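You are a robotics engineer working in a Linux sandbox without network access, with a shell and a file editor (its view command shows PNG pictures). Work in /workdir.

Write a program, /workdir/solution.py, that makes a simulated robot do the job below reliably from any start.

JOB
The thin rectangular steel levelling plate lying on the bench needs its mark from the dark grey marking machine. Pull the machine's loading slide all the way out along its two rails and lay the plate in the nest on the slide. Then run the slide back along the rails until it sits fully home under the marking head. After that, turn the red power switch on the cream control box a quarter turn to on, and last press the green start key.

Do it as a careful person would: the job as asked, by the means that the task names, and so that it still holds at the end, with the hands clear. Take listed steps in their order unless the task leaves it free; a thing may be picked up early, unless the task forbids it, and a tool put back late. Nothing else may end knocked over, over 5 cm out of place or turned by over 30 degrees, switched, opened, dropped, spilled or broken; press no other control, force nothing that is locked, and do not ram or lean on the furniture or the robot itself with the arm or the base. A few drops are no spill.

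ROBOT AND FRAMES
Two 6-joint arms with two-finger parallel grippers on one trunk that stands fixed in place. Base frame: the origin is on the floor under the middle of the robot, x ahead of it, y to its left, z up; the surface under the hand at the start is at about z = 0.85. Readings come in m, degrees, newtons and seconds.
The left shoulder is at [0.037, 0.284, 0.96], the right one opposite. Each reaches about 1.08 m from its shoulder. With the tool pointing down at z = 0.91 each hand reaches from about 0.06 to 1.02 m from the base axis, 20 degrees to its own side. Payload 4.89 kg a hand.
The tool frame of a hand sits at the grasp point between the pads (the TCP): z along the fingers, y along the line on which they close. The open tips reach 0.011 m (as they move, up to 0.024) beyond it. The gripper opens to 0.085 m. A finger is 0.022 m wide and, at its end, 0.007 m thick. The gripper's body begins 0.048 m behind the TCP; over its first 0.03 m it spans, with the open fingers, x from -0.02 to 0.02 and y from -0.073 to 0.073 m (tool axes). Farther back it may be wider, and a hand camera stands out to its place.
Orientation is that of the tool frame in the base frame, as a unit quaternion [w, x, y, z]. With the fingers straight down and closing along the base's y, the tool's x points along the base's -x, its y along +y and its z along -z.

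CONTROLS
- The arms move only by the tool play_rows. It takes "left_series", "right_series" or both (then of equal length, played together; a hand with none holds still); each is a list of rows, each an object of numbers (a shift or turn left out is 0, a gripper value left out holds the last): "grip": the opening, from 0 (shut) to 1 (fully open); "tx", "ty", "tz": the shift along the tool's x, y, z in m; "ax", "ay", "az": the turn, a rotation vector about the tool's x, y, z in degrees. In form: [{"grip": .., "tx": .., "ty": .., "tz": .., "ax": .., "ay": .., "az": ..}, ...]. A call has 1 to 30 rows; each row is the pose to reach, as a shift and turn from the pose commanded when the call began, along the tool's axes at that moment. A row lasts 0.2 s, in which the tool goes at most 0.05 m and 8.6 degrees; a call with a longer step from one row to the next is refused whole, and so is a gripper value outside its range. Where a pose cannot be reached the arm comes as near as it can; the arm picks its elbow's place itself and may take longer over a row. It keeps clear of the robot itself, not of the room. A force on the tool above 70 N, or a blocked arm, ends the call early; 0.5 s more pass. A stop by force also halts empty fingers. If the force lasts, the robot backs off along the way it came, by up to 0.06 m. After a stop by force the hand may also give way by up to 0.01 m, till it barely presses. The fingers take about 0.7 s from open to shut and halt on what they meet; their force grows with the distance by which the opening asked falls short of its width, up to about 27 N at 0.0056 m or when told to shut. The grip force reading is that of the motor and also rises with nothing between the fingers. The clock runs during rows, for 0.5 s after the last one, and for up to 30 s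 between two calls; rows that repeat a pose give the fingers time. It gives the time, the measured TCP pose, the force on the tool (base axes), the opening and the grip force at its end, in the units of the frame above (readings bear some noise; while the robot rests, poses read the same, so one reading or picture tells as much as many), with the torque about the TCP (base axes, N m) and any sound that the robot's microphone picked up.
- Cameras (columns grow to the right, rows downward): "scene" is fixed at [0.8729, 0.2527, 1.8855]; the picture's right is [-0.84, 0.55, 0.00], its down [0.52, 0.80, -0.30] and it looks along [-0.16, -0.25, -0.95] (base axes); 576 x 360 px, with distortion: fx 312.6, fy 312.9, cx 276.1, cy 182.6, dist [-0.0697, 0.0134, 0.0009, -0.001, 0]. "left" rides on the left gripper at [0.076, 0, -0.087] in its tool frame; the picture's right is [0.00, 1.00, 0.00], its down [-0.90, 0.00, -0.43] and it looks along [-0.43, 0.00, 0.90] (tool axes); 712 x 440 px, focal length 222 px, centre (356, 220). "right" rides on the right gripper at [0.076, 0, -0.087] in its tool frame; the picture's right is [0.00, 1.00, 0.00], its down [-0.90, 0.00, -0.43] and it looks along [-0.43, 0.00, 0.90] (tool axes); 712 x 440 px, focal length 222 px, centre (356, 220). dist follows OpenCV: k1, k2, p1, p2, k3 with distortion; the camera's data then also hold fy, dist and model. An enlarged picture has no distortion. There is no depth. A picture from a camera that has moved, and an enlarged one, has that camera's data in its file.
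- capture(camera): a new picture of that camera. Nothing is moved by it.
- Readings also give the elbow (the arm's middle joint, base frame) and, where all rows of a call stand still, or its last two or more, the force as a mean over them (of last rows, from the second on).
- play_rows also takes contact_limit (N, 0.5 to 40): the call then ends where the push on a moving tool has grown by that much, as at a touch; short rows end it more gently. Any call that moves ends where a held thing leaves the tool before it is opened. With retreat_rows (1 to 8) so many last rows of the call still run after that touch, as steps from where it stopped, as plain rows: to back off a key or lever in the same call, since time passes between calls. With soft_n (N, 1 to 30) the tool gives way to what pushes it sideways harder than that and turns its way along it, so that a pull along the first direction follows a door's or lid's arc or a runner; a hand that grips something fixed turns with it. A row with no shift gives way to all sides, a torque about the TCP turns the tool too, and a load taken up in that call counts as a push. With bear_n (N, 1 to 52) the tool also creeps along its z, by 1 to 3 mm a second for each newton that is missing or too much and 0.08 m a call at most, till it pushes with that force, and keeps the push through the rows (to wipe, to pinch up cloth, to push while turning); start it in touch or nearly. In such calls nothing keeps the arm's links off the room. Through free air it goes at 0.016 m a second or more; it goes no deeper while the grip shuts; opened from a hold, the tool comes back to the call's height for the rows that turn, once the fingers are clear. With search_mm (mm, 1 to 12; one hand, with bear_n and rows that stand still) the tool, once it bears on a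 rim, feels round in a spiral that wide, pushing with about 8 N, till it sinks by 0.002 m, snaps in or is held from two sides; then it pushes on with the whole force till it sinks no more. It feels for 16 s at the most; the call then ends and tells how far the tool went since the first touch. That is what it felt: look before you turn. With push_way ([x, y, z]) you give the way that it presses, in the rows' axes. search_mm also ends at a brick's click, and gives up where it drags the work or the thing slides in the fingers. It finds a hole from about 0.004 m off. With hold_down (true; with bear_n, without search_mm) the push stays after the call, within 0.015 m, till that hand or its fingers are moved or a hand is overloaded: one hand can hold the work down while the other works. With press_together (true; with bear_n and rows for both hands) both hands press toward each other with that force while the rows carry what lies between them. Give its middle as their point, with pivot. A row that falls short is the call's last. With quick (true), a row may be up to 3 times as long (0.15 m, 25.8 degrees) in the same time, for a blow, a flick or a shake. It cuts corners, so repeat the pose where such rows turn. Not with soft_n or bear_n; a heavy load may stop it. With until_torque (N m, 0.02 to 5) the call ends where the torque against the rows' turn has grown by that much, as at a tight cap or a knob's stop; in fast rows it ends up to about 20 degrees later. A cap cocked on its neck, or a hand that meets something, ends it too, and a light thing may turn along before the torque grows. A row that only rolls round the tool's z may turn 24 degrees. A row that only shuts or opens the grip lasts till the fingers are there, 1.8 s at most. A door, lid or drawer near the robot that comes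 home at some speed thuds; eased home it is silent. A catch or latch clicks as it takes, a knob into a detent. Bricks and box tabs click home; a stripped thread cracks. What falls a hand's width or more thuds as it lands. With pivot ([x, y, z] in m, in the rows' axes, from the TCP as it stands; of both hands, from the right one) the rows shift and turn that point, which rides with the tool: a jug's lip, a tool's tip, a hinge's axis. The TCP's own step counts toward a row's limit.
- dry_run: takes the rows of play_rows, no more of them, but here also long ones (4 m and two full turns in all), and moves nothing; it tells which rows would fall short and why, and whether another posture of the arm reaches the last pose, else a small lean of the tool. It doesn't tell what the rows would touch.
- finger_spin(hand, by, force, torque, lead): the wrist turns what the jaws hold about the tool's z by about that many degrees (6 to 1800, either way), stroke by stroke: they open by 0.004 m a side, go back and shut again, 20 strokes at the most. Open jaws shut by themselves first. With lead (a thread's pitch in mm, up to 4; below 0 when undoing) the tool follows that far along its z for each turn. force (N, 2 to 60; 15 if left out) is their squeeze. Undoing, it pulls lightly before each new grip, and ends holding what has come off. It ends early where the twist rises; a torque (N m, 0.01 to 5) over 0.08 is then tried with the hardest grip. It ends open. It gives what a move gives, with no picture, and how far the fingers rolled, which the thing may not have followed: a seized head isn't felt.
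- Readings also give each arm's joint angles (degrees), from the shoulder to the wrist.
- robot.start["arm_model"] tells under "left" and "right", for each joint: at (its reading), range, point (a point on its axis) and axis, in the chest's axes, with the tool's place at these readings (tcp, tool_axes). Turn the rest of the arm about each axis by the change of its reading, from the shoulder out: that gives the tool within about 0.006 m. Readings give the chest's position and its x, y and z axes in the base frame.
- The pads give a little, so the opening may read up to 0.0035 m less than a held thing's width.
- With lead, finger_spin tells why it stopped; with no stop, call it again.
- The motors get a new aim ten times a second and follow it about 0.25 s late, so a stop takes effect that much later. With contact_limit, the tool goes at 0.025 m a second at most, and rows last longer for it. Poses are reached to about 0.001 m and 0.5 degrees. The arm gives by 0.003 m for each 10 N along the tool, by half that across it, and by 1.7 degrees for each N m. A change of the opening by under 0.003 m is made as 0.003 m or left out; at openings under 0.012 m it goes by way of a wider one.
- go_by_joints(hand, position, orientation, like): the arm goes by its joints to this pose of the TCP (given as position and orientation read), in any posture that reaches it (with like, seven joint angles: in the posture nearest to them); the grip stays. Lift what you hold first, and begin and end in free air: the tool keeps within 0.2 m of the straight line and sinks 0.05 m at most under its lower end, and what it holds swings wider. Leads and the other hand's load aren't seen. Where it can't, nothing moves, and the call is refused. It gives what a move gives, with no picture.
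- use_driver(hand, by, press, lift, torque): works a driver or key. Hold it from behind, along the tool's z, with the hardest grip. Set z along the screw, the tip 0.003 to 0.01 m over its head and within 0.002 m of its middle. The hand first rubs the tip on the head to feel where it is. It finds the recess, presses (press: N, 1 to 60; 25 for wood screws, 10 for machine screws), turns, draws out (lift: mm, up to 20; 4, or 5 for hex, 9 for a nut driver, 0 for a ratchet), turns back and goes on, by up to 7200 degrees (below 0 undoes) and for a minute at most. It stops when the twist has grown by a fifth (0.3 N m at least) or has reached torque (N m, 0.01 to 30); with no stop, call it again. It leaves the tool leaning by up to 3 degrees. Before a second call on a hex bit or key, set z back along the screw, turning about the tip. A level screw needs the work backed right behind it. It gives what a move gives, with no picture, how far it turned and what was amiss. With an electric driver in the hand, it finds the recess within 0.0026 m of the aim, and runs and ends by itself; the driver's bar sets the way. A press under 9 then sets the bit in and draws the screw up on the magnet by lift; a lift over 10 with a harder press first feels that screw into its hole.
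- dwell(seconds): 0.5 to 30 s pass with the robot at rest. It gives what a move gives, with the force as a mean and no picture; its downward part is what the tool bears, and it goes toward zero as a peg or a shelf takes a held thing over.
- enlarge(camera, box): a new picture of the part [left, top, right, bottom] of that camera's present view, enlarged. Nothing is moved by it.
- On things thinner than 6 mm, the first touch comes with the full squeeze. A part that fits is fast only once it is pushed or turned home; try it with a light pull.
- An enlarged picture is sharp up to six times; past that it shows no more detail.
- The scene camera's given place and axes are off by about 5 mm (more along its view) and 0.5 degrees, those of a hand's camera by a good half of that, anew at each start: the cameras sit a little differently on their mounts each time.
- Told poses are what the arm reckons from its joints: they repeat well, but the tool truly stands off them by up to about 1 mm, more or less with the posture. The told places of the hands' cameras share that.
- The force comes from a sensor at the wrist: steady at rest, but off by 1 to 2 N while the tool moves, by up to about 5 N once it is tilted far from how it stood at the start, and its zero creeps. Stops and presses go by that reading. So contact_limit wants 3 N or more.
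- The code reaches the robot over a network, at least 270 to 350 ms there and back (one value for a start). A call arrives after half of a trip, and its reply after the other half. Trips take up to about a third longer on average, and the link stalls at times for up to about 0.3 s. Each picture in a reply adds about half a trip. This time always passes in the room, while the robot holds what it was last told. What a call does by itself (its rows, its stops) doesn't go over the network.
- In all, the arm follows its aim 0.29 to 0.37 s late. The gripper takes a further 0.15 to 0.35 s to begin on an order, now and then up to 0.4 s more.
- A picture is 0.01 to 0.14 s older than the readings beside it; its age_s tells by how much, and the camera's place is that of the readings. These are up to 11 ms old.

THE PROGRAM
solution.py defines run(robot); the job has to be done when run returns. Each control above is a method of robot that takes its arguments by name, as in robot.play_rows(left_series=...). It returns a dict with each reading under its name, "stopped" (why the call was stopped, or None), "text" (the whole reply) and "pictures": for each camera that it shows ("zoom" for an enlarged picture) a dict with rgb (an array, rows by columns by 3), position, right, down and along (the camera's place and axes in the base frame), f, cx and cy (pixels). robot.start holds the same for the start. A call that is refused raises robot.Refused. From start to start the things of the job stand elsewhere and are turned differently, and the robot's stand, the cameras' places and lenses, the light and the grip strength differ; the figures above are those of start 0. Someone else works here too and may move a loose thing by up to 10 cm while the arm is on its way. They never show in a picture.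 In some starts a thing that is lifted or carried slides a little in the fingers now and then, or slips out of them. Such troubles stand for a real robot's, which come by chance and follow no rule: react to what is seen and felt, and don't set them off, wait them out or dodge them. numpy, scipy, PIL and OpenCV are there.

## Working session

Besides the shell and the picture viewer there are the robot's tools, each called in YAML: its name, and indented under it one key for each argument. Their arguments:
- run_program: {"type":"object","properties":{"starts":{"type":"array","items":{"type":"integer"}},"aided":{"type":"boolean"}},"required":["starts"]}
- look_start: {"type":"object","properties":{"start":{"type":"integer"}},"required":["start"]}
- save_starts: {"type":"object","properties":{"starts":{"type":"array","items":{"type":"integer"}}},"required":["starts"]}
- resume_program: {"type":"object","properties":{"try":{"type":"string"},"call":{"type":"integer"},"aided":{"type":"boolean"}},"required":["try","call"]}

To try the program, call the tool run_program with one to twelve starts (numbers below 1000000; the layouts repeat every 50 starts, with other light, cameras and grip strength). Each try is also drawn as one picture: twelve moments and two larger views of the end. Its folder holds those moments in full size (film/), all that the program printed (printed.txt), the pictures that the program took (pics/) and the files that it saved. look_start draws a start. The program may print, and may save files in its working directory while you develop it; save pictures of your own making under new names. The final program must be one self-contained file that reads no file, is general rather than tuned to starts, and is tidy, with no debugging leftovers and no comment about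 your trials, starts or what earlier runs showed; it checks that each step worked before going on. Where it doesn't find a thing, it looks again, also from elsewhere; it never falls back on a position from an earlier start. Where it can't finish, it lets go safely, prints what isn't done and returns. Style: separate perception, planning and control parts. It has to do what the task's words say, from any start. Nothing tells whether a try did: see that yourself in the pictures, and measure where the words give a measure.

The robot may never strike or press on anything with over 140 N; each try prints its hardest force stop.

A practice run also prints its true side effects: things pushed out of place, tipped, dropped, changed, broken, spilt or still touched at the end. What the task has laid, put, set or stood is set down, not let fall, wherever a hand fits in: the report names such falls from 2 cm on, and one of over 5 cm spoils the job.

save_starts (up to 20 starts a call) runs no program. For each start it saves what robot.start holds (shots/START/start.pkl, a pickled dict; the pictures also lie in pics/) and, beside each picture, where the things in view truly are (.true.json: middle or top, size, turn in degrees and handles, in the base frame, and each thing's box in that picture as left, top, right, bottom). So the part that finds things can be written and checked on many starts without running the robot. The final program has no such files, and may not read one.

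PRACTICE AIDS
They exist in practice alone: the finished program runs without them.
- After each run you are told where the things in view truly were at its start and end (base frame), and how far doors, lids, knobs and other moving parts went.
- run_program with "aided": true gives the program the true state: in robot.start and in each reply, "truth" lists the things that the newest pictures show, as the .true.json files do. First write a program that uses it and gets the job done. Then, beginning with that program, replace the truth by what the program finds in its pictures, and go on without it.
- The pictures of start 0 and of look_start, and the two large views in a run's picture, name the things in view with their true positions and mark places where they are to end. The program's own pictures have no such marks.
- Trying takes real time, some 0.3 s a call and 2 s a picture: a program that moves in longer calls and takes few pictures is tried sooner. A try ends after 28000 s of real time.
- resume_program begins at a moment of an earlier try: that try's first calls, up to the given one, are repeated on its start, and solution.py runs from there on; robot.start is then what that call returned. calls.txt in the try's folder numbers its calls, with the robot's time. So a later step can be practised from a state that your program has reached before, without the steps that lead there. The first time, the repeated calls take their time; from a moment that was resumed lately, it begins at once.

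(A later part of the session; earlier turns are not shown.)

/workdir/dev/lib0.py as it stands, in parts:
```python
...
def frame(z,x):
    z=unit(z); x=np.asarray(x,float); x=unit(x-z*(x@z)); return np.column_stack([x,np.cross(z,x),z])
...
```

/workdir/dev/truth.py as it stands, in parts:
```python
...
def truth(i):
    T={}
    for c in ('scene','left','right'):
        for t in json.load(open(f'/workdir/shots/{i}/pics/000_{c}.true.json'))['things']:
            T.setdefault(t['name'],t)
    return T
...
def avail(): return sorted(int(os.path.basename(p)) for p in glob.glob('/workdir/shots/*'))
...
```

View /workdir/dev/m1.png

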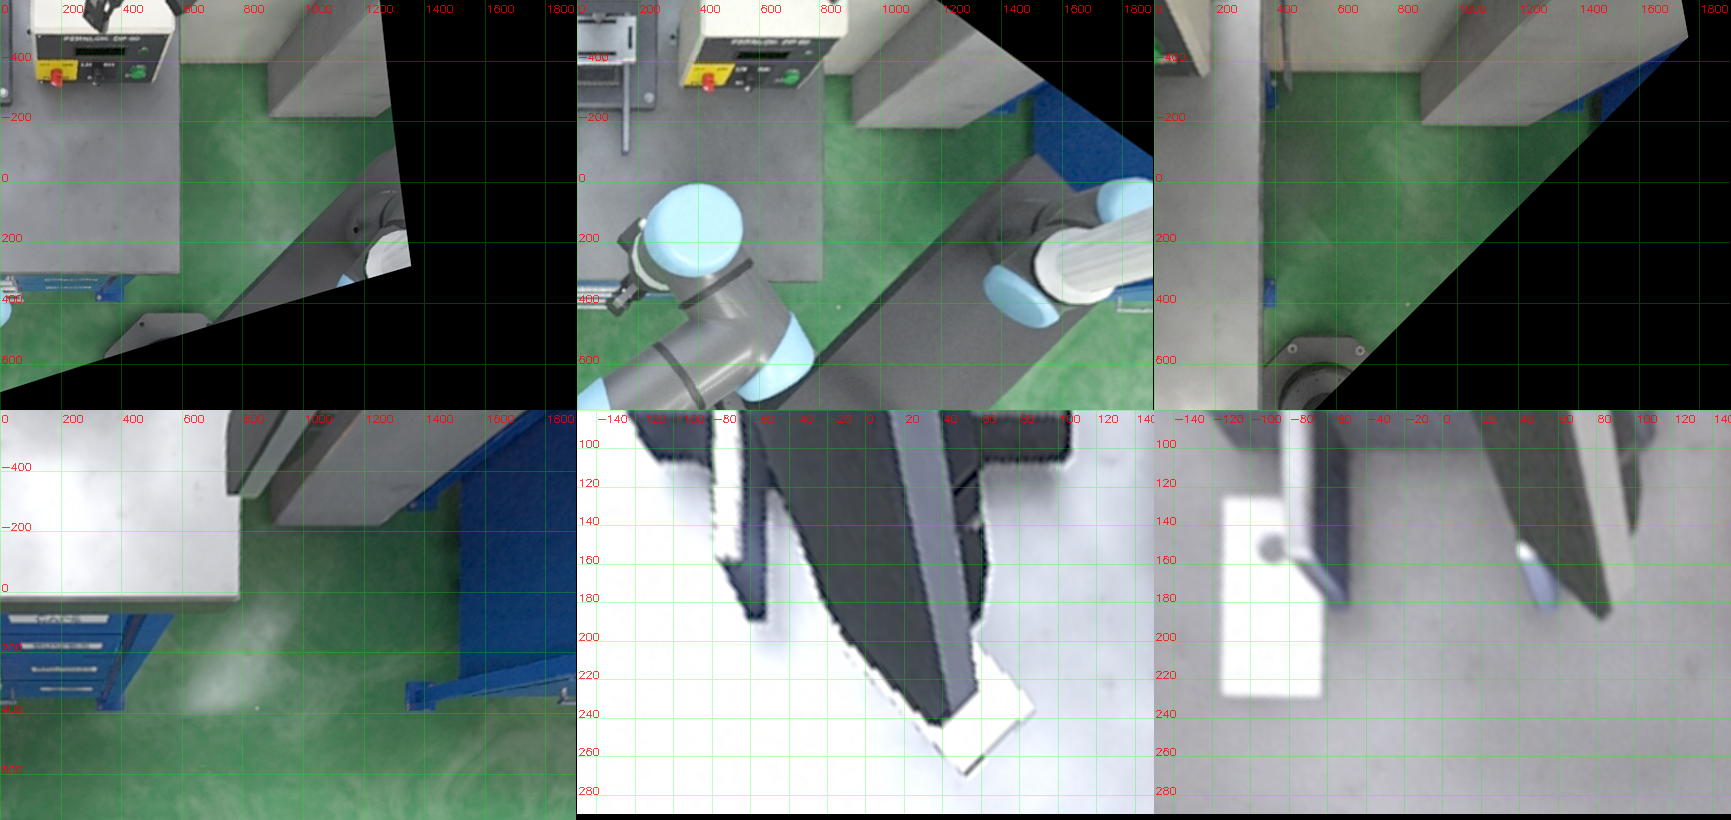

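```bash
mkdir -p /workdir/src; cd /workdir/src; cat > a_head.py <<'E'
"""Load the levelling plate into the dot-peen marker and start the marking.

The job: pull the slide out, lay the plate in its nest, run the slide home, turn the power
switch on, press the start key.

The file has four parts: the shapes of the things, perception, planning and control.
Lengths are in metres and angles in degrees. A pose is a 4 x 4 matrix, in the base frame
unless something else is said.
"""
from collections import namedtuple
from itertools import product

import cv2
import numpy as np
from scipy.ndimage import map_coordinates
from scipy.spatial.transform import Rotation

X, Y, Z = np.eye(3)


class Failure(Exception):
    """A step could not be done."""


def unit(vector):
    vector = np.asarray(vector, float)
    return vector / np.linalg.norm(vector, axis=-1, keepdims=True)


def make_pose(position=(0, 0, 0), rotation=np.eye(3)):
    pose = np.eye(4)
    pose[:3, :3], pose[:3, 3] = rotation, position
    return pose


def shift(x=0.0, y=0.0, z=0.0):
    return make_pose((x, y, z))


def turn(axis, angle):
    return make_pose(rotation=Rotation.from_rotvec(unit(axis) * angle, degrees=True).as_matrix())


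def from_twist(twist):
    """The pose that a shift and a rotation vector (six numbers) describe."""
    return make_pose(twist[:3], Rotation.from_rotvec(twist[3:], degrees=True).as_matrix())


def twist_between(start, end):
    """Shift and rotation vector from one pose to another, in the axes of the first."""
    step = np.linalg.inv(start) @ end
    return np.r_[step[:3, 3], Rotation.from_matrix(step[:3, :3]).as_rotvec(degrees=True)]


def transform(pose, points):
    return np.asarray(points, float) @ pose[:3, :3].T + pose[:3, 3]


def place_of(pose):
    return pose[:3, 3]


def heading_of(pose):
    return np.degrees(np.arctan2(pose[1, 0], pose[0, 0]))


def distance(pose, other):
    return np.linalg.norm(place_of(pose) - place_of(other))


# ======================================================================================
# Shapes of the things
# ======================================================================================
# The machine frame has its origin on the bench top under the marking head; x runs along
# the rails away from the head, y towards the control box and z up.

BENCH_HEIGHT = 0.85
BENCH_FRONT, BENCH_END = 0.417, 0.42

PLATE_LENGTH, PLATE_WIDTH, PLATE_THICKNESS = 0.100, 0.050, 0.003
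HOLE_OFFSET, HOLE_RADIUS = 0.025, 0.0088

SLIDE_TRAVEL = 0.170
NEST_HEIGHT = 0.050
FENCE_HEIGHT = 0.003
FENCES = ((0.024, 0.0317, -0.0342, 0.0342), (-0.0317, -0.024, -0.0342, 0.0342),
          (-0.0192, 0.0192, 0.054, 0.0616), (-0.0192, 0.0192, -0.0616, -0.054))
HANDLE = np.array([0.079, 0.0, 0.050])
RAIL_END, RAIL_INNER, RAIL_OUTER, RAIL_HEIGHT = 0.190, 0.047, 0.056, 0.037

# The panel frame is parallel to the machine frame and lies where the switch's axis meets
# the front of the control box. Seen from the front, switch angles count clockwise from up.
PANEL_IN_MACHINE = shift(0.0705, 0.190, 0.066)
LABEL_SIDE = 0.075
WING_FOOT, WING_TOP = 0.010, 0.025
SWITCH_OFF, SWITCH_ON = -45.0, 45.0
KEY_FACE = np.array([0.012, 0.140, 0.004])
KEY_TRAVEL = 0.005

# Room to keep out of, as boxes (x from, x to, y from, y to, z from, z to).
FIXTURES = {
    "bench": (-0.3, BENCH_FRONT, -2.0, BENCH_END, -BENCH_HEIGHT, 0.0),
    "wall": (-1.0, -0.29, -2.0, 2.0, -BENCH_HEIGHT, 2.0),
    "base": (-0.2, 0.115, -0.11, 0.11, -0.1, 0.022),
    "left rail": (-0.065, RAIL_END + 0.003, -RAIL_OUTER, -RAIL_INNER, 0.006, RAIL_HEIGHT),
    "right rail": (-0.065, RAIL_END + 0.003, RAIL_INNER, RAIL_OUTER, 0.006, RAIL_HEIGHT),
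    "column": (-0.2, -0.05, -0.045, 0.045, 0.0, 0.18),
    "head": (-0.2, 0.05, -0.06, 0.06, 0.17, 0.33),
    "stylus": (-0.008, 0.008, -0.008, 0.008, 0.095, 0.18),
    "control box": (-0.08, 0.072, 0.145, 0.375, -0.1, 0.17),
    "switch": (0.07, 0.096, 0.176, 0.204, 0.052, 0.080),
    "dial": (0.07, 0.096, 0.246, 0.274, 0.052, 0.080),
    "key": (0.07, 0.084, 0.315, 0.345, 0.055, 0.085),
    "feet of the other machines": (-0.3, 0.125, -2.0, -0.372, -0.1, 0.03),
    "fronts of the other machines": (-0.3, 0.105, -2.0, -0.54, 0.0, 0.2),
    "other machines": (-0.3, 0.07, -2.0, -0.36, 0.0, 0.55),
}
SLIDE_PARTS = {
    "table": (-0.039, 0.041, -0.069, 0.069, 0.036, NEST_HEIGHT + FENCE_HEIGHT),
    "lip": (0.041, 0.050, -0.046, 0.046, 0.028, 0.063),
    "handle": (0.050, 0.086, -0.041, 0.041, 0.043, 0.057),
}
POST_RADIUS, POST_HEIGHT = 0.011, 0.060  # the copper electrodes that stand about

FULL_OPENING = 0.085
FINGER_HALF_WIDTH = 0.011


def tip_reach(opening):
    """How far the finger tips reach beyond the TCP; they swing forward as they close."""
    crank = 0.037 - (FULL_OPENING - opening) / 2
    return np.sqrt(0.0575 ** 2 - crank ** 2) - 0.033


E
cat > b_perception.py <<'E'
# ======================================================================================
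# Perception
# ======================================================================================

class View:
    """One picture with its camera. `correction` undoes the error of the camera's mount."""

    def __init__(self, picture, correction=np.eye(4)):
        axes = np.column_stack([picture[name] for name in ("right", "down", "along")])
        self.told = make_pose(picture["position"], Rotation.from_matrix(axes).as_matrix())
        self.pose = self.told @ correction
        self.focal = np.array([picture["f"], picture.get("fy") or picture["f"]])
        self.centre = np.array([picture["cx"], picture["cy"]]) - 0.5
        self.lens = np.zeros(5) if picture.get("dist") is None else np.array(picture["dist"])
        self.rgb = cv2.GaussianBlur(np.asarray(picture["rgb"], np.float32), (0, 0), 0.7)
        self.grey = self.rgb.mean(axis=2)
        self.size = np.array(self.grey.shape[::-1])

    def project(self, points, pose=None):
        """Pixels (column, row) of points, seen from the camera's pose or from another."""
        local = transform(np.linalg.inv(self.pose if pose is None else pose), points)
        depth = np.maximum(local[..., 2], 1e-4)
        x, y = (np.clip(local[..., i] / depth, -3, 3) for i in (0, 1))
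        k1, k2, p1, p2, k3 = self.lens
        r2 = np.minimum(x * x + y * y, 2.0)
        radial = 1 + r2 * (k1 + r2 * (k2 + r2 * k3))
        bent = np.stack([x * radial + 2 * p1 * x * y + p2 * (r2 + 2 * x * x),
                         y * radial + 2 * p2 * x * y + p1 * (r2 + 2 * y * y)], axis=-1)
        return bent * self.focal + self.centre

    def contains(self, pixels):
        return np.all((pixels >= 1) & (pixels <= self.size - 2), axis=-1)

    def box_around(self, points, pose=None):
        """The part of the picture to enlarge so that it shows the points."""
        pixels = self.project(points, pose)
        low, high = pixels.min(axis=0), pixels.max(axis=0)
        extent = self.size * np.clip(np.max((high - low) / self.size), 1 / 6, 1)
        corner = np.clip((low + high - extent) / 2, 0, self.size - extent)
        return [int(value) for value in np.r_[corner, corner + extent]]

    def flatten(self, image, plane, us, vs):
        """Resample an image on a grid in the xy plane of a pose; NaN outside the picture."""
        grid = np.stack(np.broadcast_arrays(us[None, :], vs[:, None], 0.0), axis=-1)
        pixels = self.project(transform(plane, grid)).astype(np.float32)
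        patch = cv2.remap(image.astype(np.float32), pixels, None, cv2.INTER_LINEAR)
        patch[~self.contains(pixels)] = np.nan
        return patch

    def tint(self, colour):
        """How strongly each pixel has a colour: about 0 for grey, up to 1."""
        red, green, blue = np.moveaxis(self.rgb, 2, 0)
        excess = {"yellow": np.minimum(red, green) - blue,
                  "green": green - np.maximum(red, blue),
                  "red": red - np.maximum(green, blue)}[colour]
        return excess / (self.rgb.max(axis=2) + 20)


# An edge is a row of points with a direction along it and one towards its brighter side.
Edge = namedtuple("Edge", "points along bright")
Match = namedtuple("Match", "pose support")


def line(start, end, bright, spacing=0.003):
    start, end = np.array(start, float), np.array(end, float)
    count = max(3, int(np.linalg.norm(end - start) / spacing))
    points = start + np.linspace(0.08, 0.92, count)[:, None] * (end - start)
    return Edge(points, np.tile(unit(end - start), (count, 1)), np.tile(bright, (count, 1)))


def rectangle(x0, x1, y0, y1, z, bright_inside, spacing=0.003):
    sign = 1 if bright_inside else -1
    return [line((x0, y0, z), (x1, y0, z), sign * Y, spacing),
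            line((x0, y1, z), (x1, y1, z), -sign * Y, spacing),
            line((x0, y0, z), (x0, y1, z), sign * X, spacing),
            line((x1, y0, z), (x1, y1, z), -sign * X, spacing)]


def circle(centre, radius, count=20):
    angles = np.linspace(0, 2 * np.pi, count, endpoint=False)
    outward = np.column_stack([np.cos(angles), np.sin(angles), 0 * angles])
    return Edge(centre + radius * outward, np.cross(Z, outward), outward)


def moved(edges, pose):
    axes = pose[:3, :3].T
    return [Edge(transform(pose, edge.points), edge.along @ axes, edge.bright @ axes)
            for edge in edges]


def search_flat(view, edges, origin, half_size, headings, cell, signed):
    """Try an outline at every place and heading in a level window.

    Gives the best score at each place, the heading it was reached at, and the places
    themselves in the frame of `origin`.
    """
    pad = int(max(np.linalg.norm(e.points[:, :2], axis=1).max() for e in edges) / cell) + 2
    counts = [int(half / cell) for half in half_size]
    us, vs = (np.arange(-n - pad, n + pad + 1) * cell for n in counts)
    columns, rows = (2 * n + 1 for n in counts)
    pixel = np.linalg.norm(place_of(view.pose) - place_of(origin)) / view.focal[0]
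    image = cv2.GaussianBlur(np.log(view.grey + 15), (0, 0), max(0.3, 0.5 * cell / pixel))
    slopes = {}
    for height in {edge.points[0, 2] for edge in edges}:
        dv, du = np.gradient(view.flatten(image, origin @ shift(z=height), us, vs))
        slopes[height] = np.nan_to_num(np.array([du, dv]) / (np.hypot(du, dv) + 0.025))

    best = np.full((rows, columns), -np.inf, np.float32)
    best_heading = np.zeros_like(best)
    for heading in headings:
        total = np.zeros_like(best)
        for edge, turned in zip(edges, moved(edges, turn(Z, heading))):
            du, dv = slopes[edge.points[0, 2]]
            nx, ny = (float(value) for value in turned.bright[0, :2])
            across = du * nx + dv * ny
            response = (across if signed else np.abs(across)) - 0.5 * np.abs(du * ny - dv * nx)
            along = np.zeros_like(best)
            for i, j in np.rint(turned.points[:, :2] / cell).astype(int) + pad:
                along += response[j:j + rows, i:i + columns]
            total += np.sqrt(np.maximum(along / len(edge.points), 0))
        better = total > best
        best[better], best_heading[better] = total[better], heading
    return best / len(edges), best_heading, us[pad:-pad], vs[pad:-pad]


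def candidates(view, edges, origin, half_size, headings, cell, signed, count):
    """The likeliest level poses of an outline, best first."""
    score, heading, us, vs = search_flat(view, edges, origin, half_size, headings, cell, signed)
    gap = max(2, int(0.012 / cell))
    found = []
    for _ in range(count):
        row, column = np.unravel_index(np.argmax(score), score.shape)
        if score[row, column] <= 0:
            break
        found.append(origin @ shift(us[column], vs[row]) @ turn(Z, heading[row, column]))
        score[max(0, row - gap):row + gap + 1, max(0, column - gap):column + gap + 1] = 0
    return found


def nearest_edges(view, image, pixels, normals, reach, signed):
    """Offset along each normal to the clearest edge within reach, and its contrast."""
    offsets = np.arange(-np.ceil(reach) - 2, np.ceil(reach) + 2.1, 0.5)
    sideways = normals[:, ::-1] * [1, -1]
    probes = (pixels[:, None, None] + offsets[None, :, None, None] * normals[:, None, None]
              + np.arange(-2, 3)[None, None, :, None] * sideways[:, None, None])
    profile = map_coordinates(image, [probes[..., 1], probes[..., 0]], order=1, mode="nearest")
    profile = profile.mean(axis=2)
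    step = profile[:, 4:] - profile[:, :-4]
    step, offsets = (step if signed else np.abs(step)), offsets[2:-2]
    left, middle, right = step[:, :-2], step[:, 1:-1], step[:, 2:]
    peaks = np.where((middle >= left) & (middle > right), np.maximum(middle, 0), 0)
    nearness = np.exp(-0.7 * (offsets[1:-1] / reach) ** 2)
    pick = np.arange(len(pixels)), np.argmax(np.sqrt(peaks) * nearness, axis=1)
    bend = np.maximum(2 * middle[pick] - left[pick] - right[pick], 1e-6)
    refinement = np.clip(0.25 * (right[pick] - left[pick]) / bend, -0.25, 0.25)
    return offsets[1:-1][pick[1]] + refinement, peaks[pick] * view.contains(pixels)


def fit_outline(view, edges, start, freedom, reach, image=None, signed=True, faint=3.0):
    """Move an outline from `start` until it lies on edges of the picture.

    `freedom` is the uncertainty of the start: three shifts and three turns in its own axes.
    The support of the match is, for each edge, the share of it that was really seen.
    """
    image = view.grey if image is None else image
    points, along, bright = (np.concatenate(parts) for parts in zip(*edges))
    freedom = np.array(freedom, float)
    amounts = np.zeros(6)

    def pixels_of(local, amounts):
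        return view.project(transform(start @ from_twist(amounts * freedom), local))

    for share in (1, 1, 0.6, 0.35, 0.2, 0.1, 0.1):
        pixels = pixels_of(points, amounts)
        normals = unit(pixels_of(points + 1e-4 * along, amounts) - pixels + 1e-12)
        normals = normals[:, ::-1] * [1, -1]
        scale = np.sum(normals * (pixels_of(points + 1e-4 * bright, amounts) - pixels), axis=1)
        normals *= np.sign(scale)[:, None]
        per_metre = np.median(np.abs(scale)) / 1e-4
        window = np.clip(share * reach * per_metre, 3, 80)
        offsets, contrast = nearest_edges(view, image, pixels, normals, window, signed)
        jacobian = np.column_stack([
            np.sum(normals * (pixels_of(points, amounts + 0.01 * step) - pixels), axis=1) / 0.01
            for step in np.eye(6)])
        change = np.zeros(6)
        for spread in np.array([1, 0.5, 0.25, 0.2]) * window:
            misfit = offsets - jacobian @ change
            weights = 0.3 * contrast / (contrast + 2 * faint) / (1 + (misfit / spread) ** 2) ** 2
            normal_matrix = jacobian.T @ (weights[:, None] * jacobian) + np.eye(6)
            change = np.linalg.solve(normal_matrix, jacobian.T @ (weights * offsets) - amounts)
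        amounts += change
    tolerance = max(0.8, 0.0006 * per_metre)
    seen = (np.abs(offsets - jacobian @ change) < tolerance) & (contrast > faint)
    ends = np.cumsum([len(edge.points) for edge in edges])[:-1]
    support = np.array([part.mean() for part in np.split(seen, ends)])
    return Match(start @ from_twist(amounts * freedom), support)


def calibrate_mount(view, mount):
    """The correction of a hand camera, from its own open fingers against a plain ground."""
    half, tip = FULL_OPENING / 2, tip_reach(FULL_OPENING)
    far = -FINGER_HALF_WIDTH
    edges = []
    for side in (1, -1):
        edges += [line((far, side * half, tip - 0.032), (far, side * half, tip - 0.004), -X, 0.001),
                  line((-0.007, side * half, tip), (0.007, side * half, tip), Z, 0.0007)]
    match = fit_outline(view, moved(edges, np.linalg.inv(mount)), view.told,
                        (0.003, 0.003, 0.004, 0.25, 0.25, 0.25), 0.011, faint=6.0)
    if match.support.min() < 0.6:
        return None
    return np.linalg.inv(match.pose) @ view.told


def fence_edges(eye):
    """The outline of the nest's black fences, seen from a point in the nest's frame."""
    edges = [edge for fence in FENCES for edge in rectangle(*fence, 0.0, False, 0.002)]
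    for edge in edges:
        if edge.bright[0] @ (eye - edge.points[0]) < 0:
            edge.points[:, 2] = 0.0016
    return edges


def long_fence_edges(spacing):
    edges = [rectangle(*fence, 0.001, False, spacing) for fence in FENCES]
    return edges[0][2:] + edges[1][2:] + edges[2][:2] + edges[3][:2]


def fit_nest(view, guess, freedom, reach):
    eye = transform(np.linalg.inv(guess), place_of(view.pose))
    return fit_outline(view, fence_edges(eye), guess, freedom, reach, faint=6.0)


def nest_candidates(view):
    """Where in a wide view the nest may be, with the rails running out from under it."""
    edges = long_fence_edges(0.008)
    height = RAIL_HEIGHT - NEST_HEIGHT
    for side, (across, bright) in product((1, -1), ((RAIL_INNER, Y), (RAIL_OUTER, -Y))):
        edges.append(line((0.055, side * across, height), (0.125, side * across, height),
                          side * bright, 0.008))
    origin = shift(0.8, 0.0, BENCH_HEIGHT + NEST_HEIGHT)
    return candidates(view, edges, origin, (0.5, 0.7), np.arange(0, 360, 4), 0.0025, True, 4)


def locate_nest(view, guess, radius):
    """The pose of the nest in a near view, or None."""
    rough = candidates(view, long_fence_edges(0.004), guess, (radius, radius),
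                       np.arange(-4, 5, 2), 0.001, True, 1)
    if not rough:
        return None
    match = fit_nest(view, rough[0], (0.003, 0.003, 0.0005, 0.1, 0.1, 2), 0.003)
    return match.pose if np.sum(match.support > 0.6) >= 8 else None


def plate_edges(spacing=0.003):
    """The outline of the plate's upper face; the plate's x runs along its length."""
    x, y = PLATE_LENGTH / 2, PLATE_WIDTH / 2
    return rectangle(-x, x, -y, y, 0.0, True, spacing)


def fit_plate(view, guess, freedom, reach):
    """Fit the four sides, then the hole, which may be at either end."""
    sides = fit_outline(view, plate_edges(0.002), guess, freedom, reach, signed=False)
    matches = [fit_outline(view, plate_edges(0.002) + [circle(end * HOLE_OFFSET * X, HOLE_RADIUS)],
                           sides.pose, np.array(freedom) / 3, 0.001, signed=False)
               for end in (1, -1)]
    return max(matches, key=lambda match: match.support[-1])


def locate_plate(view, origin, half_size, cell):
    """The best match for the plate lying level at the height of `origin`."""
    rough = candidates(view, plate_edges(3 * cell), origin, half_size, np.arange(0, 180, 4),
                       cell, False, 5)
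    freedom = (0.004, 0.004, 0.001, 0.2, 0.2, 3)
    matches = [fit_plate(view, pose, freedom, 2.5 * cell) for pose in rough]
    return max(matches, key=lambda match: match.support.mean(), default=None)


def locate_posts(view, machine):
    """Where copper electrodes stand on the free part of the bench (machine frame)."""
    red, green, blue = np.moveaxis(view.rgb, 2, 0)
    copper = (view.tint("red") > 0.10) & (red - blue > 0.16 * (red + 20)) & (green > 0.35 * red)
    cell = 0.003
    xs, ys = np.arange(0.125, BENCH_FRONT, cell), np.arange(-0.9, BENCH_END, cell)
    layers = [np.nan_to_num(view.flatten(copper, machine @ shift(z=height), xs, ys))
              for height in np.linspace(0.005, 0.045, 5)]
    score = cv2.GaussianBlur(np.mean(layers, axis=0), (0, 0), 0.006 / cell)
    posts = []
    while score.max() > 0.3 and len(posts) < 8:
        row, column = np.unravel_index(np.argmax(score), score.shape)
        posts.append(np.array([xs[column], ys[row]]))
        score[np.hypot(xs[None, :] - xs[column], ys[:, None] - ys[row]) < 0.045] = 0
    return posts


E
cd /workdir; cat > dev/p1.py <<'E'
import sys,time; sys.path.insert(0,'/workdir/dev')
from truth import *
exec(open('src/a_head.py').read()+open('src/b_perception.py').read())
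def tframe(i):
    s=truth(i)['dot-peen marker loading slide']; a=unit(s['axis']); c=np.array(s['centre'])-a*0.0085; c[2]=0.85
    return shift(*c)@turn(Z,np.degrees(np.arctan2(a[1],a[0])))
def tplate(i):
    p=truth(i)['one hundred by fifty millimetre levelling plate']; return shift(*p['centre'][:2],0.853)@turn(Z,p['yaw'])
np.set_printoptions(precision=2,suppress=True,linewidth=200)
if __name__=='__main__':
  for i in avail():
    v=View(start(i)['pictures']['scene']); M=tframe(i); t=time.process_time()
    C=nest_candidates(v); t1=time.process_time()-t
    errs=[(int(distance(c,M@shift(z=.05))*1000),int(twist_between(M,c)[5])) for c in C]
    m=locate_plate(v,M@shift(0.25,-0.2,0.003),(0.2,0.62),0.0025); t2=time.process_time()-t-t1
    e=twist_between(tplate(i),m.pose)
    print(i,errs,'%.1f %.1f'%(t1,t2),'plate',(e[:2]*1000).round(),round((e[5]+90)%180-90),m.support,[p.round(2).tolist() for p in locate_posts(v,M)])
E
python3 dev/p1.py
```

```text
0 [(4, 1), (55, 1), (90, -91), (22, -2)] 1.2 0.3 plate [4. 1.] -1 [1. 1. 1. 1. 1.] [[0.12, -0.41], [0.12, -0.48]]
1 [(6, 1), (57, 1), (22, 1), (61, -6)] 1.1 0.3 plate [0. 4.] 0 [1.   0.92 1.   1.   0.9 ] [[0.3, -0.35], [0.3, -0.27]]
2 [(17, 1), (62, 1), (83, 1), (30, 1)] 1.2 0.3 plate [-15.  -3.] 0 [1. 1. 1. 1. 1.] [[0.29, -0.37], [0.29, -0.29]]
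3 [(13, 1), (45, 1), (47, -6), (13, -6)] 1.2 0.3 plate [-2.  6.] 1 [1. 1. 1. 1. 1.] [[0.28, -0.27], [0.28, -0.35]]
4 [(10, 1), (64, -2), (98, 177), (94, -2)] 1.1 0.3 plate [4. 9.] 0 [1.   1.   1.   1.   0.35] [[0.14, -0.5], [0.14, -0.42]]
5 [(10, 1), (50, 1), (52, -6), (13, 1)] 1.2 0.3 plate [7. 2.] 0 [1.   1.   1.   1.   0.95] [[0.29, -0.23], [0.29, -0.31]]
6 [(12, 1), (46, 5), (48, -2), (5, 1)] 1.2 0.3 plate [ 8. -2.] 1 [1. 1. 1. 1. 1.] [[0.37, -0.41]]
7 [(6, 1), (20, 1), (53, 1), (95, 89)] 1.3 0.3 plate [ 2. -5.] 0 [1.   0.48 1.   1.   1.  ] []
8 [(5, 0), (62, 0), (17, 0), (62, 176)] 1.3 0.3 plate [ 2. -5.] 0 [1. 1. 1. 1. 1.] [[0.12, -0.49], [0.12, -0.41]]
9 [(13, 1), (50, 1), (11, -6), (87, -179)] 1.2 0.3 plate [9. 8.] 0 [1. 1. 1. 1. 1.] [[0.28, -0.61]]
10 [(2, -2), (57, -6), (22, 1), (90, -6)] 1.2 0.3 plate [-0.  3.] 0 [1. 1. 1. 1. 1.] [[0.29, -0.38]]
11 [(6, -2), (62, 1), (555, 85), (106, -91)] 1.1 0.3 plate [-3. -4.] 0 [1. 1. 1. 1. 1.] [[0.3, -0.54]]
12 [(15, 1), (57, -2), (75, -2), (91, 93)] 1.1 0.3 plate [  1. -12.] 0 [1. 1. 1. 1. 1.] [[0.32, -0.4]]
13 [(8, 1), (66, 1), (24, 1), (9, 1)] 1.1 0.3 plate [-6. -5.] 1 [1. 1. 1. 1. 1.] [[0.3, -0.47]]
14 [(7, 1), (60, 1), (24, 1), (15, 1)] 1.1 0.3 plate [ 8. -3.] 0 [1. 1. 1. 1. 1.] [[0.29, -0.44], [0.29, -0.36]]
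15 [(14, 1), (69, 1), (165, -179), (89, -2)] 1.1 0.3 plate [ 3. 13.] 0 [1. 1. 1. 1. 1.] [[0.29, -0.58], [0.29, -0.5]]
16 [(18, -2), (49, 1), (49, -6), (67, 1)] 1.1 0.3 plate [18.  2.] 2 [0.9 1.  1.  1.  1. ] [[0.28, -0.35], [0.28, -0.43]]
17 [(14, 1), (61, 1), (18, 1), (4, -6)] 1.1 0.3 plate [  1. -11.] 0 [1. 1. 1. 1. 1.] []
18 [(2, 1), (58, 1), (19, 1), (62, -6)] 1.0 0.2 plate [-2.  2.] -1 [1. 1. 1. 1. 1.] [[0.29, -0.29]]
19 [(15, 1), (42, 1), (71, 1), (45, -6)] 1.1 0.3 plate [ 6. -8.] -2 [1. 1. 1. 1. 1.] [[0.28, -0.3], [0.28, -0.22]]
20 [(9, 1), (27, -6), (58, 1), (62, -6)] 1.1 0.2 plate [8. 7.] -1 [1. 1. 1. 1. 1.] [[0.2, -0.39]]
21 [(7, 1), (61, 1), (82, 1), (139, 93)] 1.1 0.3 plate [-2. 10.] 0 [1. 1. 1. 1. 1.] []
22 [(1, 1), (56, 1), (18, 1), (20, -11)] 1.1 0.3 plate [2. 0.] 0 [1. 1. 1. 1. 1.] [[0.29, -0.36]]
23 [(8, 1), (60, 1), (25, 1), (11, 1)] 1.1 0.3 plate [-5. -0.] 2 [1. 1. 1. 1. 1.] [[0.29, -0.52], [0.3, -0.58], [0.29, -0.63]]
24 [(5, 1), (26, 1), (95, -91), (112, -91)] 1.1 0.2 plate [-6.  1.] 0 [1. 1. 1. 1. 1.] []
25 [(4, 1), (58, 1), (21, 1), (13, 1)] 1.1 0.3 plate [-5.  1.] 0 [1. 1. 1. 1. 1.] [[0.29, -0.61], [0.29, -0.53]]
26 [(3, 1), (52, 1), (88, -6), (17, 1)] 1.1 0.3 plate [ 4. -1.] 0 [1. 1. 1. 1. 1.] [[0.28, -0.53]]
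27 [(11, 1), (50, 1), (13, 1), (69, 1)] 1.2 0.3 plate [ -4. 262.] 34 [0.86 0.96 0.8  1.   0.3 ] []
28 [(10, 1), (11, 1), (49, 1), (21, 9)] 1.2 0.3 plate [ 5. -4.] 1 [1. 1. 1. 1. 1.] []
29 [(4, 1), (61, -2), (23, 1), (157, -179)] 1.2 0.3 plate [-5. -2.] 0 [1. 1. 1. 1. 1.] [[0.29, -0.22]]
```

```bash
cd /workdir && ls -la . src dev runs && cat src/a_head.py
```

```text
.:
total 36
drwxr-xr-x  8 agent agent 4096 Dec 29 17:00 .
drwxr-xr-x 22 root  root  4096 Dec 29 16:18 ..
drwxr-xr-x  3 agent agent 4096 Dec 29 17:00 dev
drwxr-xr-x  2 agent agent 4096 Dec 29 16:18 pics
drwxr-xr-x  7 agent agent 4096 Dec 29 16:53 runs
drwxr-xr-x 32 agent agent 4096 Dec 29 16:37 shots
-rw-r--r--  1 agent agent 1907 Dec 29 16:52 solution.py
drwxr-xr-x  2 agent agent 4096 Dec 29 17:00 src
drwxr-xr-x  3 agent agent 4096 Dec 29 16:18 start0

dev:
total 4296
drwxr-xr-x 3 agent agent    4096 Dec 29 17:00 .
drwxr-xr-x 8 agent agent    4096 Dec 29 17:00 ..
drwxr-xr-x 2 agent agent    4096 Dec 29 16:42 __pycache__
-rw-r--r-- 1 agent agent     296 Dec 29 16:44 cal17.npy
-rw-r--r-- 1 agent agent    3050 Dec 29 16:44 fit1.py
-rw-r--r-- 1 agent agent    1934 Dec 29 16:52 layout.py
-rw-r--r-- 1 agent agent    2815 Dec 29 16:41 lib0.py
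-rw-r--r-- 1 agent agent 1446742 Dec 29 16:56 m1.png
-rw-r--r-- 1 agent agent 2160969 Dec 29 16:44 m2.png
-rw-r--r-- 1 agent agent     740 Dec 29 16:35 mont.py
-rw-r--r-- 1 agent agent    1072 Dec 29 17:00 p1.py
-rw-r--r-- 1 agent agent     972 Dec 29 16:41 rect.py
-rw-r--r-- 1 agent agent     427 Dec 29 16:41 t1.py
-rw-r--r-- 1 agent agent    1400 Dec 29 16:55 t2.py
-rw-r--r-- 1 agent agent     436 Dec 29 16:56 t3.py
-rw-r--r-- 1 agent agent    1633 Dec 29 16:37 truth.py
-rw-r--r-- 1 agent agent  728946 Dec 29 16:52 z.png

runs:
total 28
drwxr-xr-x 7 agent agent 4096 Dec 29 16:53 .
drwxr-xr-x 8 agent agent 4096 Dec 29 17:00 ..
drwxr-xr-x 4 agent agent 4096 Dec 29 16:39 003_start17
drwxr-xr-x 4 agent agent 4096 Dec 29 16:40 004_start17
drwxr-xr-x 4 agent agent 4096 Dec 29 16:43 005_start17
drwxr-xr-x 4 agent agent 4096 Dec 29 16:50 006_start17
drwxr-xr-x 4 agent agent 4096 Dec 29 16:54 007_start9

src:
total 32
drwxr-xr-x 2 agent agent  4096 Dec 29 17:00 .
drwxr-xr-x 8 agent agent  4096 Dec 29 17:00 ..
-rw-r--r-- 1 agent agent  4759 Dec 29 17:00 a_head.py
-rw-r--r-- 1 agent agent 14750 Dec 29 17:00 b_perception.py
"""Load the levelling plate into the dot-peen marker and start the marking.

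The job: pull the slide out, lay the plate in its nest, run the slide home, turn the power
switch on, press the start key.

The file has four parts: the shapes of the things, perception, planning and control.
Lengths are in metres and angles in degrees. A pose is a 4 x 4 matrix, in the base frame
unless something else is said.
"""
from collections import namedtuple
from itertools import product

import cv2
import numpy as np
from scipy.ndimage import map_coordinates
from scipy.spatial.transform import Rotation

X, Y, Z = np.eye(3)


class Failure(Exception):
    """A step could not be done."""


def unit(vector):
    vector = np.asarray(vector, float)
    return vector / np.linalg.norm(vector, axis=-1, keepdims=True)


def make_pose(position=(0, 0, 0), rotation=np.eye(3)):
    pose = np.eye(4)
    pose[:3, :3], pose[:3, 3] = rotation, position
    return pose


def shift(x=0.0, y=0.0, z=0.0):
    return make_pose((x, y, z))


def turn(axis, angle):
    return make_pose(rotation=Rotation.from_rotvec(unit(axis) * angle, degrees=True).as_matrix())


def from_twist(twist):
    """The pose that a shift and a rotation vector (six numbers) describe."""
    return make_pose(twist[:3], Rotation.from_rotvec(twist[3:], degrees=True).as_matrix())


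def twist_between(start, end):
    """Shift and rotation vector from one pose to another, in the axes of the first."""
    step = np.linalg.inv(start) @ end
    return np.r_[step[:3, 3], Rotation.from_matrix(step[:3, :3]).as_rotvec(degrees=True)]


def transform(pose, points):
    return np.asarray(points, float) @ pose[:3, :3].T + pose[:3, 3]


def place_of(pose):
    return pose[:3, 3]


def heading_of(pose):
    return np.degrees(np.arctan2(pose[1, 0], pose[0, 0]))


def distance(pose, other):
    return np.linalg.norm(place_of(pose) - place_of(other))


# ======================================================================================
# Shapes of the things
# ======================================================================================
# The machine frame has its origin on the bench top under the marking head; x runs along
# the rails away from the head, y towards the control box and z up.

BENCH_HEIGHT = 0.85
BENCH_FRONT, BENCH_END = 0.417, 0.42

PLATE_LENGTH, PLATE_WIDTH, PLATE_THICKNESS = 0.100, 0.050, 0.003
HOLE_OFFSET, HOLE_RADIUS = 0.025, 0.0088

SLIDE_TRAVEL = 0.170
NEST_HEIGHT = 0.050
FENCE_HEIGHT = 0.003
FENCES = ((0.024, 0.0317, -0.0342, 0.0342), (-0.0317, -0.024, -0.0342, 0.0342),
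          (-0.0192, 0.0192, 0.054, 0.0616), (-0.0192, 0.0192, -0.0616, -0.054))
HANDLE = np.array([0.079, 0.0, 0.050])
RAIL_END, RAIL_INNER, RAIL_OUTER, RAIL_HEIGHT = 0.190, 0.047, 0.056, 0.037

# The panel frame is parallel to the machine frame and lies where the switch's axis meets
# the front of the control box. Seen from the front, switch angles count clockwise from up.
PANEL_IN_MACHINE = shift(0.0705, 0.190, 0.066)
LABEL_SIDE = 0.075
WING_FOOT, WING_TOP = 0.010, 0.025
SWITCH_OFF, SWITCH_ON = -45.0, 45.0
KEY_FACE = np.array([0.012, 0.140, 0.004])
KEY_TRAVEL = 0.005

# Room to keep out of, as boxes (x from, x to, y from, y to, z from, z to).
FIXTURES = {
    "bench": (-0.3, BENCH_FRONT, -2.0, BENCH_END, -BENCH_HEIGHT, 0.0),
    "wall": (-1.0, -0.29, -2.0, 2.0, -BENCH_HEIGHT, 2.0),
    "base": (-0.2, 0.115, -0.11, 0.11, -0.1, 0.022),
    "left rail": (-0.065, RAIL_END + 0.003, -RAIL_OUTER, -RAIL_INNER, 0.006, RAIL_HEIGHT),
    "right rail": (-0.065, RAIL_END + 0.003, RAIL_INNER, RAIL_OUTER, 0.006, RAIL_HEIGHT),
    "column": (-0.2, -0.05, -0.045, 0.045, 0.0, 0.18),
    "head": (-0.2, 0.05, -0.06, 0.06, 0.17, 0.33),
    "stylus": (-0.008, 0.008, -0.008, 0.008, 0.095, 0.18),
    "control box": (-0.08, 0.072, 0.145, 0.375, -0.1, 0.17),
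    "switch": (0.07, 0.096, 0.176, 0.204, 0.052, 0.080),
    "dial": (0.07, 0.096, 0.246, 0.274, 0.052, 0.080),
    "key": (0.07, 0.084, 0.315, 0.345, 0.055, 0.085),
    "feet of the other machines": (-0.3, 0.125, -2.0, -0.372, -0.1, 0.03),
    "fronts of the other machines": (-0.3, 0.105, -2.0, -0.54, 0.0, 0.2),
    "other machines": (-0.3, 0.07, -2.0, -0.36, 0.0, 0.55),
}
SLIDE_PARTS = {
    "table": (-0.039, 0.041, -0.069, 0.069, 0.036, NEST_HEIGHT + FENCE_HEIGHT),
    "lip": (0.041, 0.050, -0.046, 0.046, 0.028, 0.063),
    "handle": (0.050, 0.086, -0.041, 0.041, 0.043, 0.057),
}
POST_RADIUS, POST_HEIGHT = 0.011, 0.060  # the copper electrodes that stand about

FULL_OPENING = 0.085
FINGER_HALF_WIDTH = 0.011


def tip_reach(opening):
    """How far the finger tips reach beyond the TCP; they swing forward as they close."""
    crank = 0.037 - (FULL_OPENING - opening) / 2
    return np.sqrt(0.0575 ** 2 - crank ** 2) - 0.033
```

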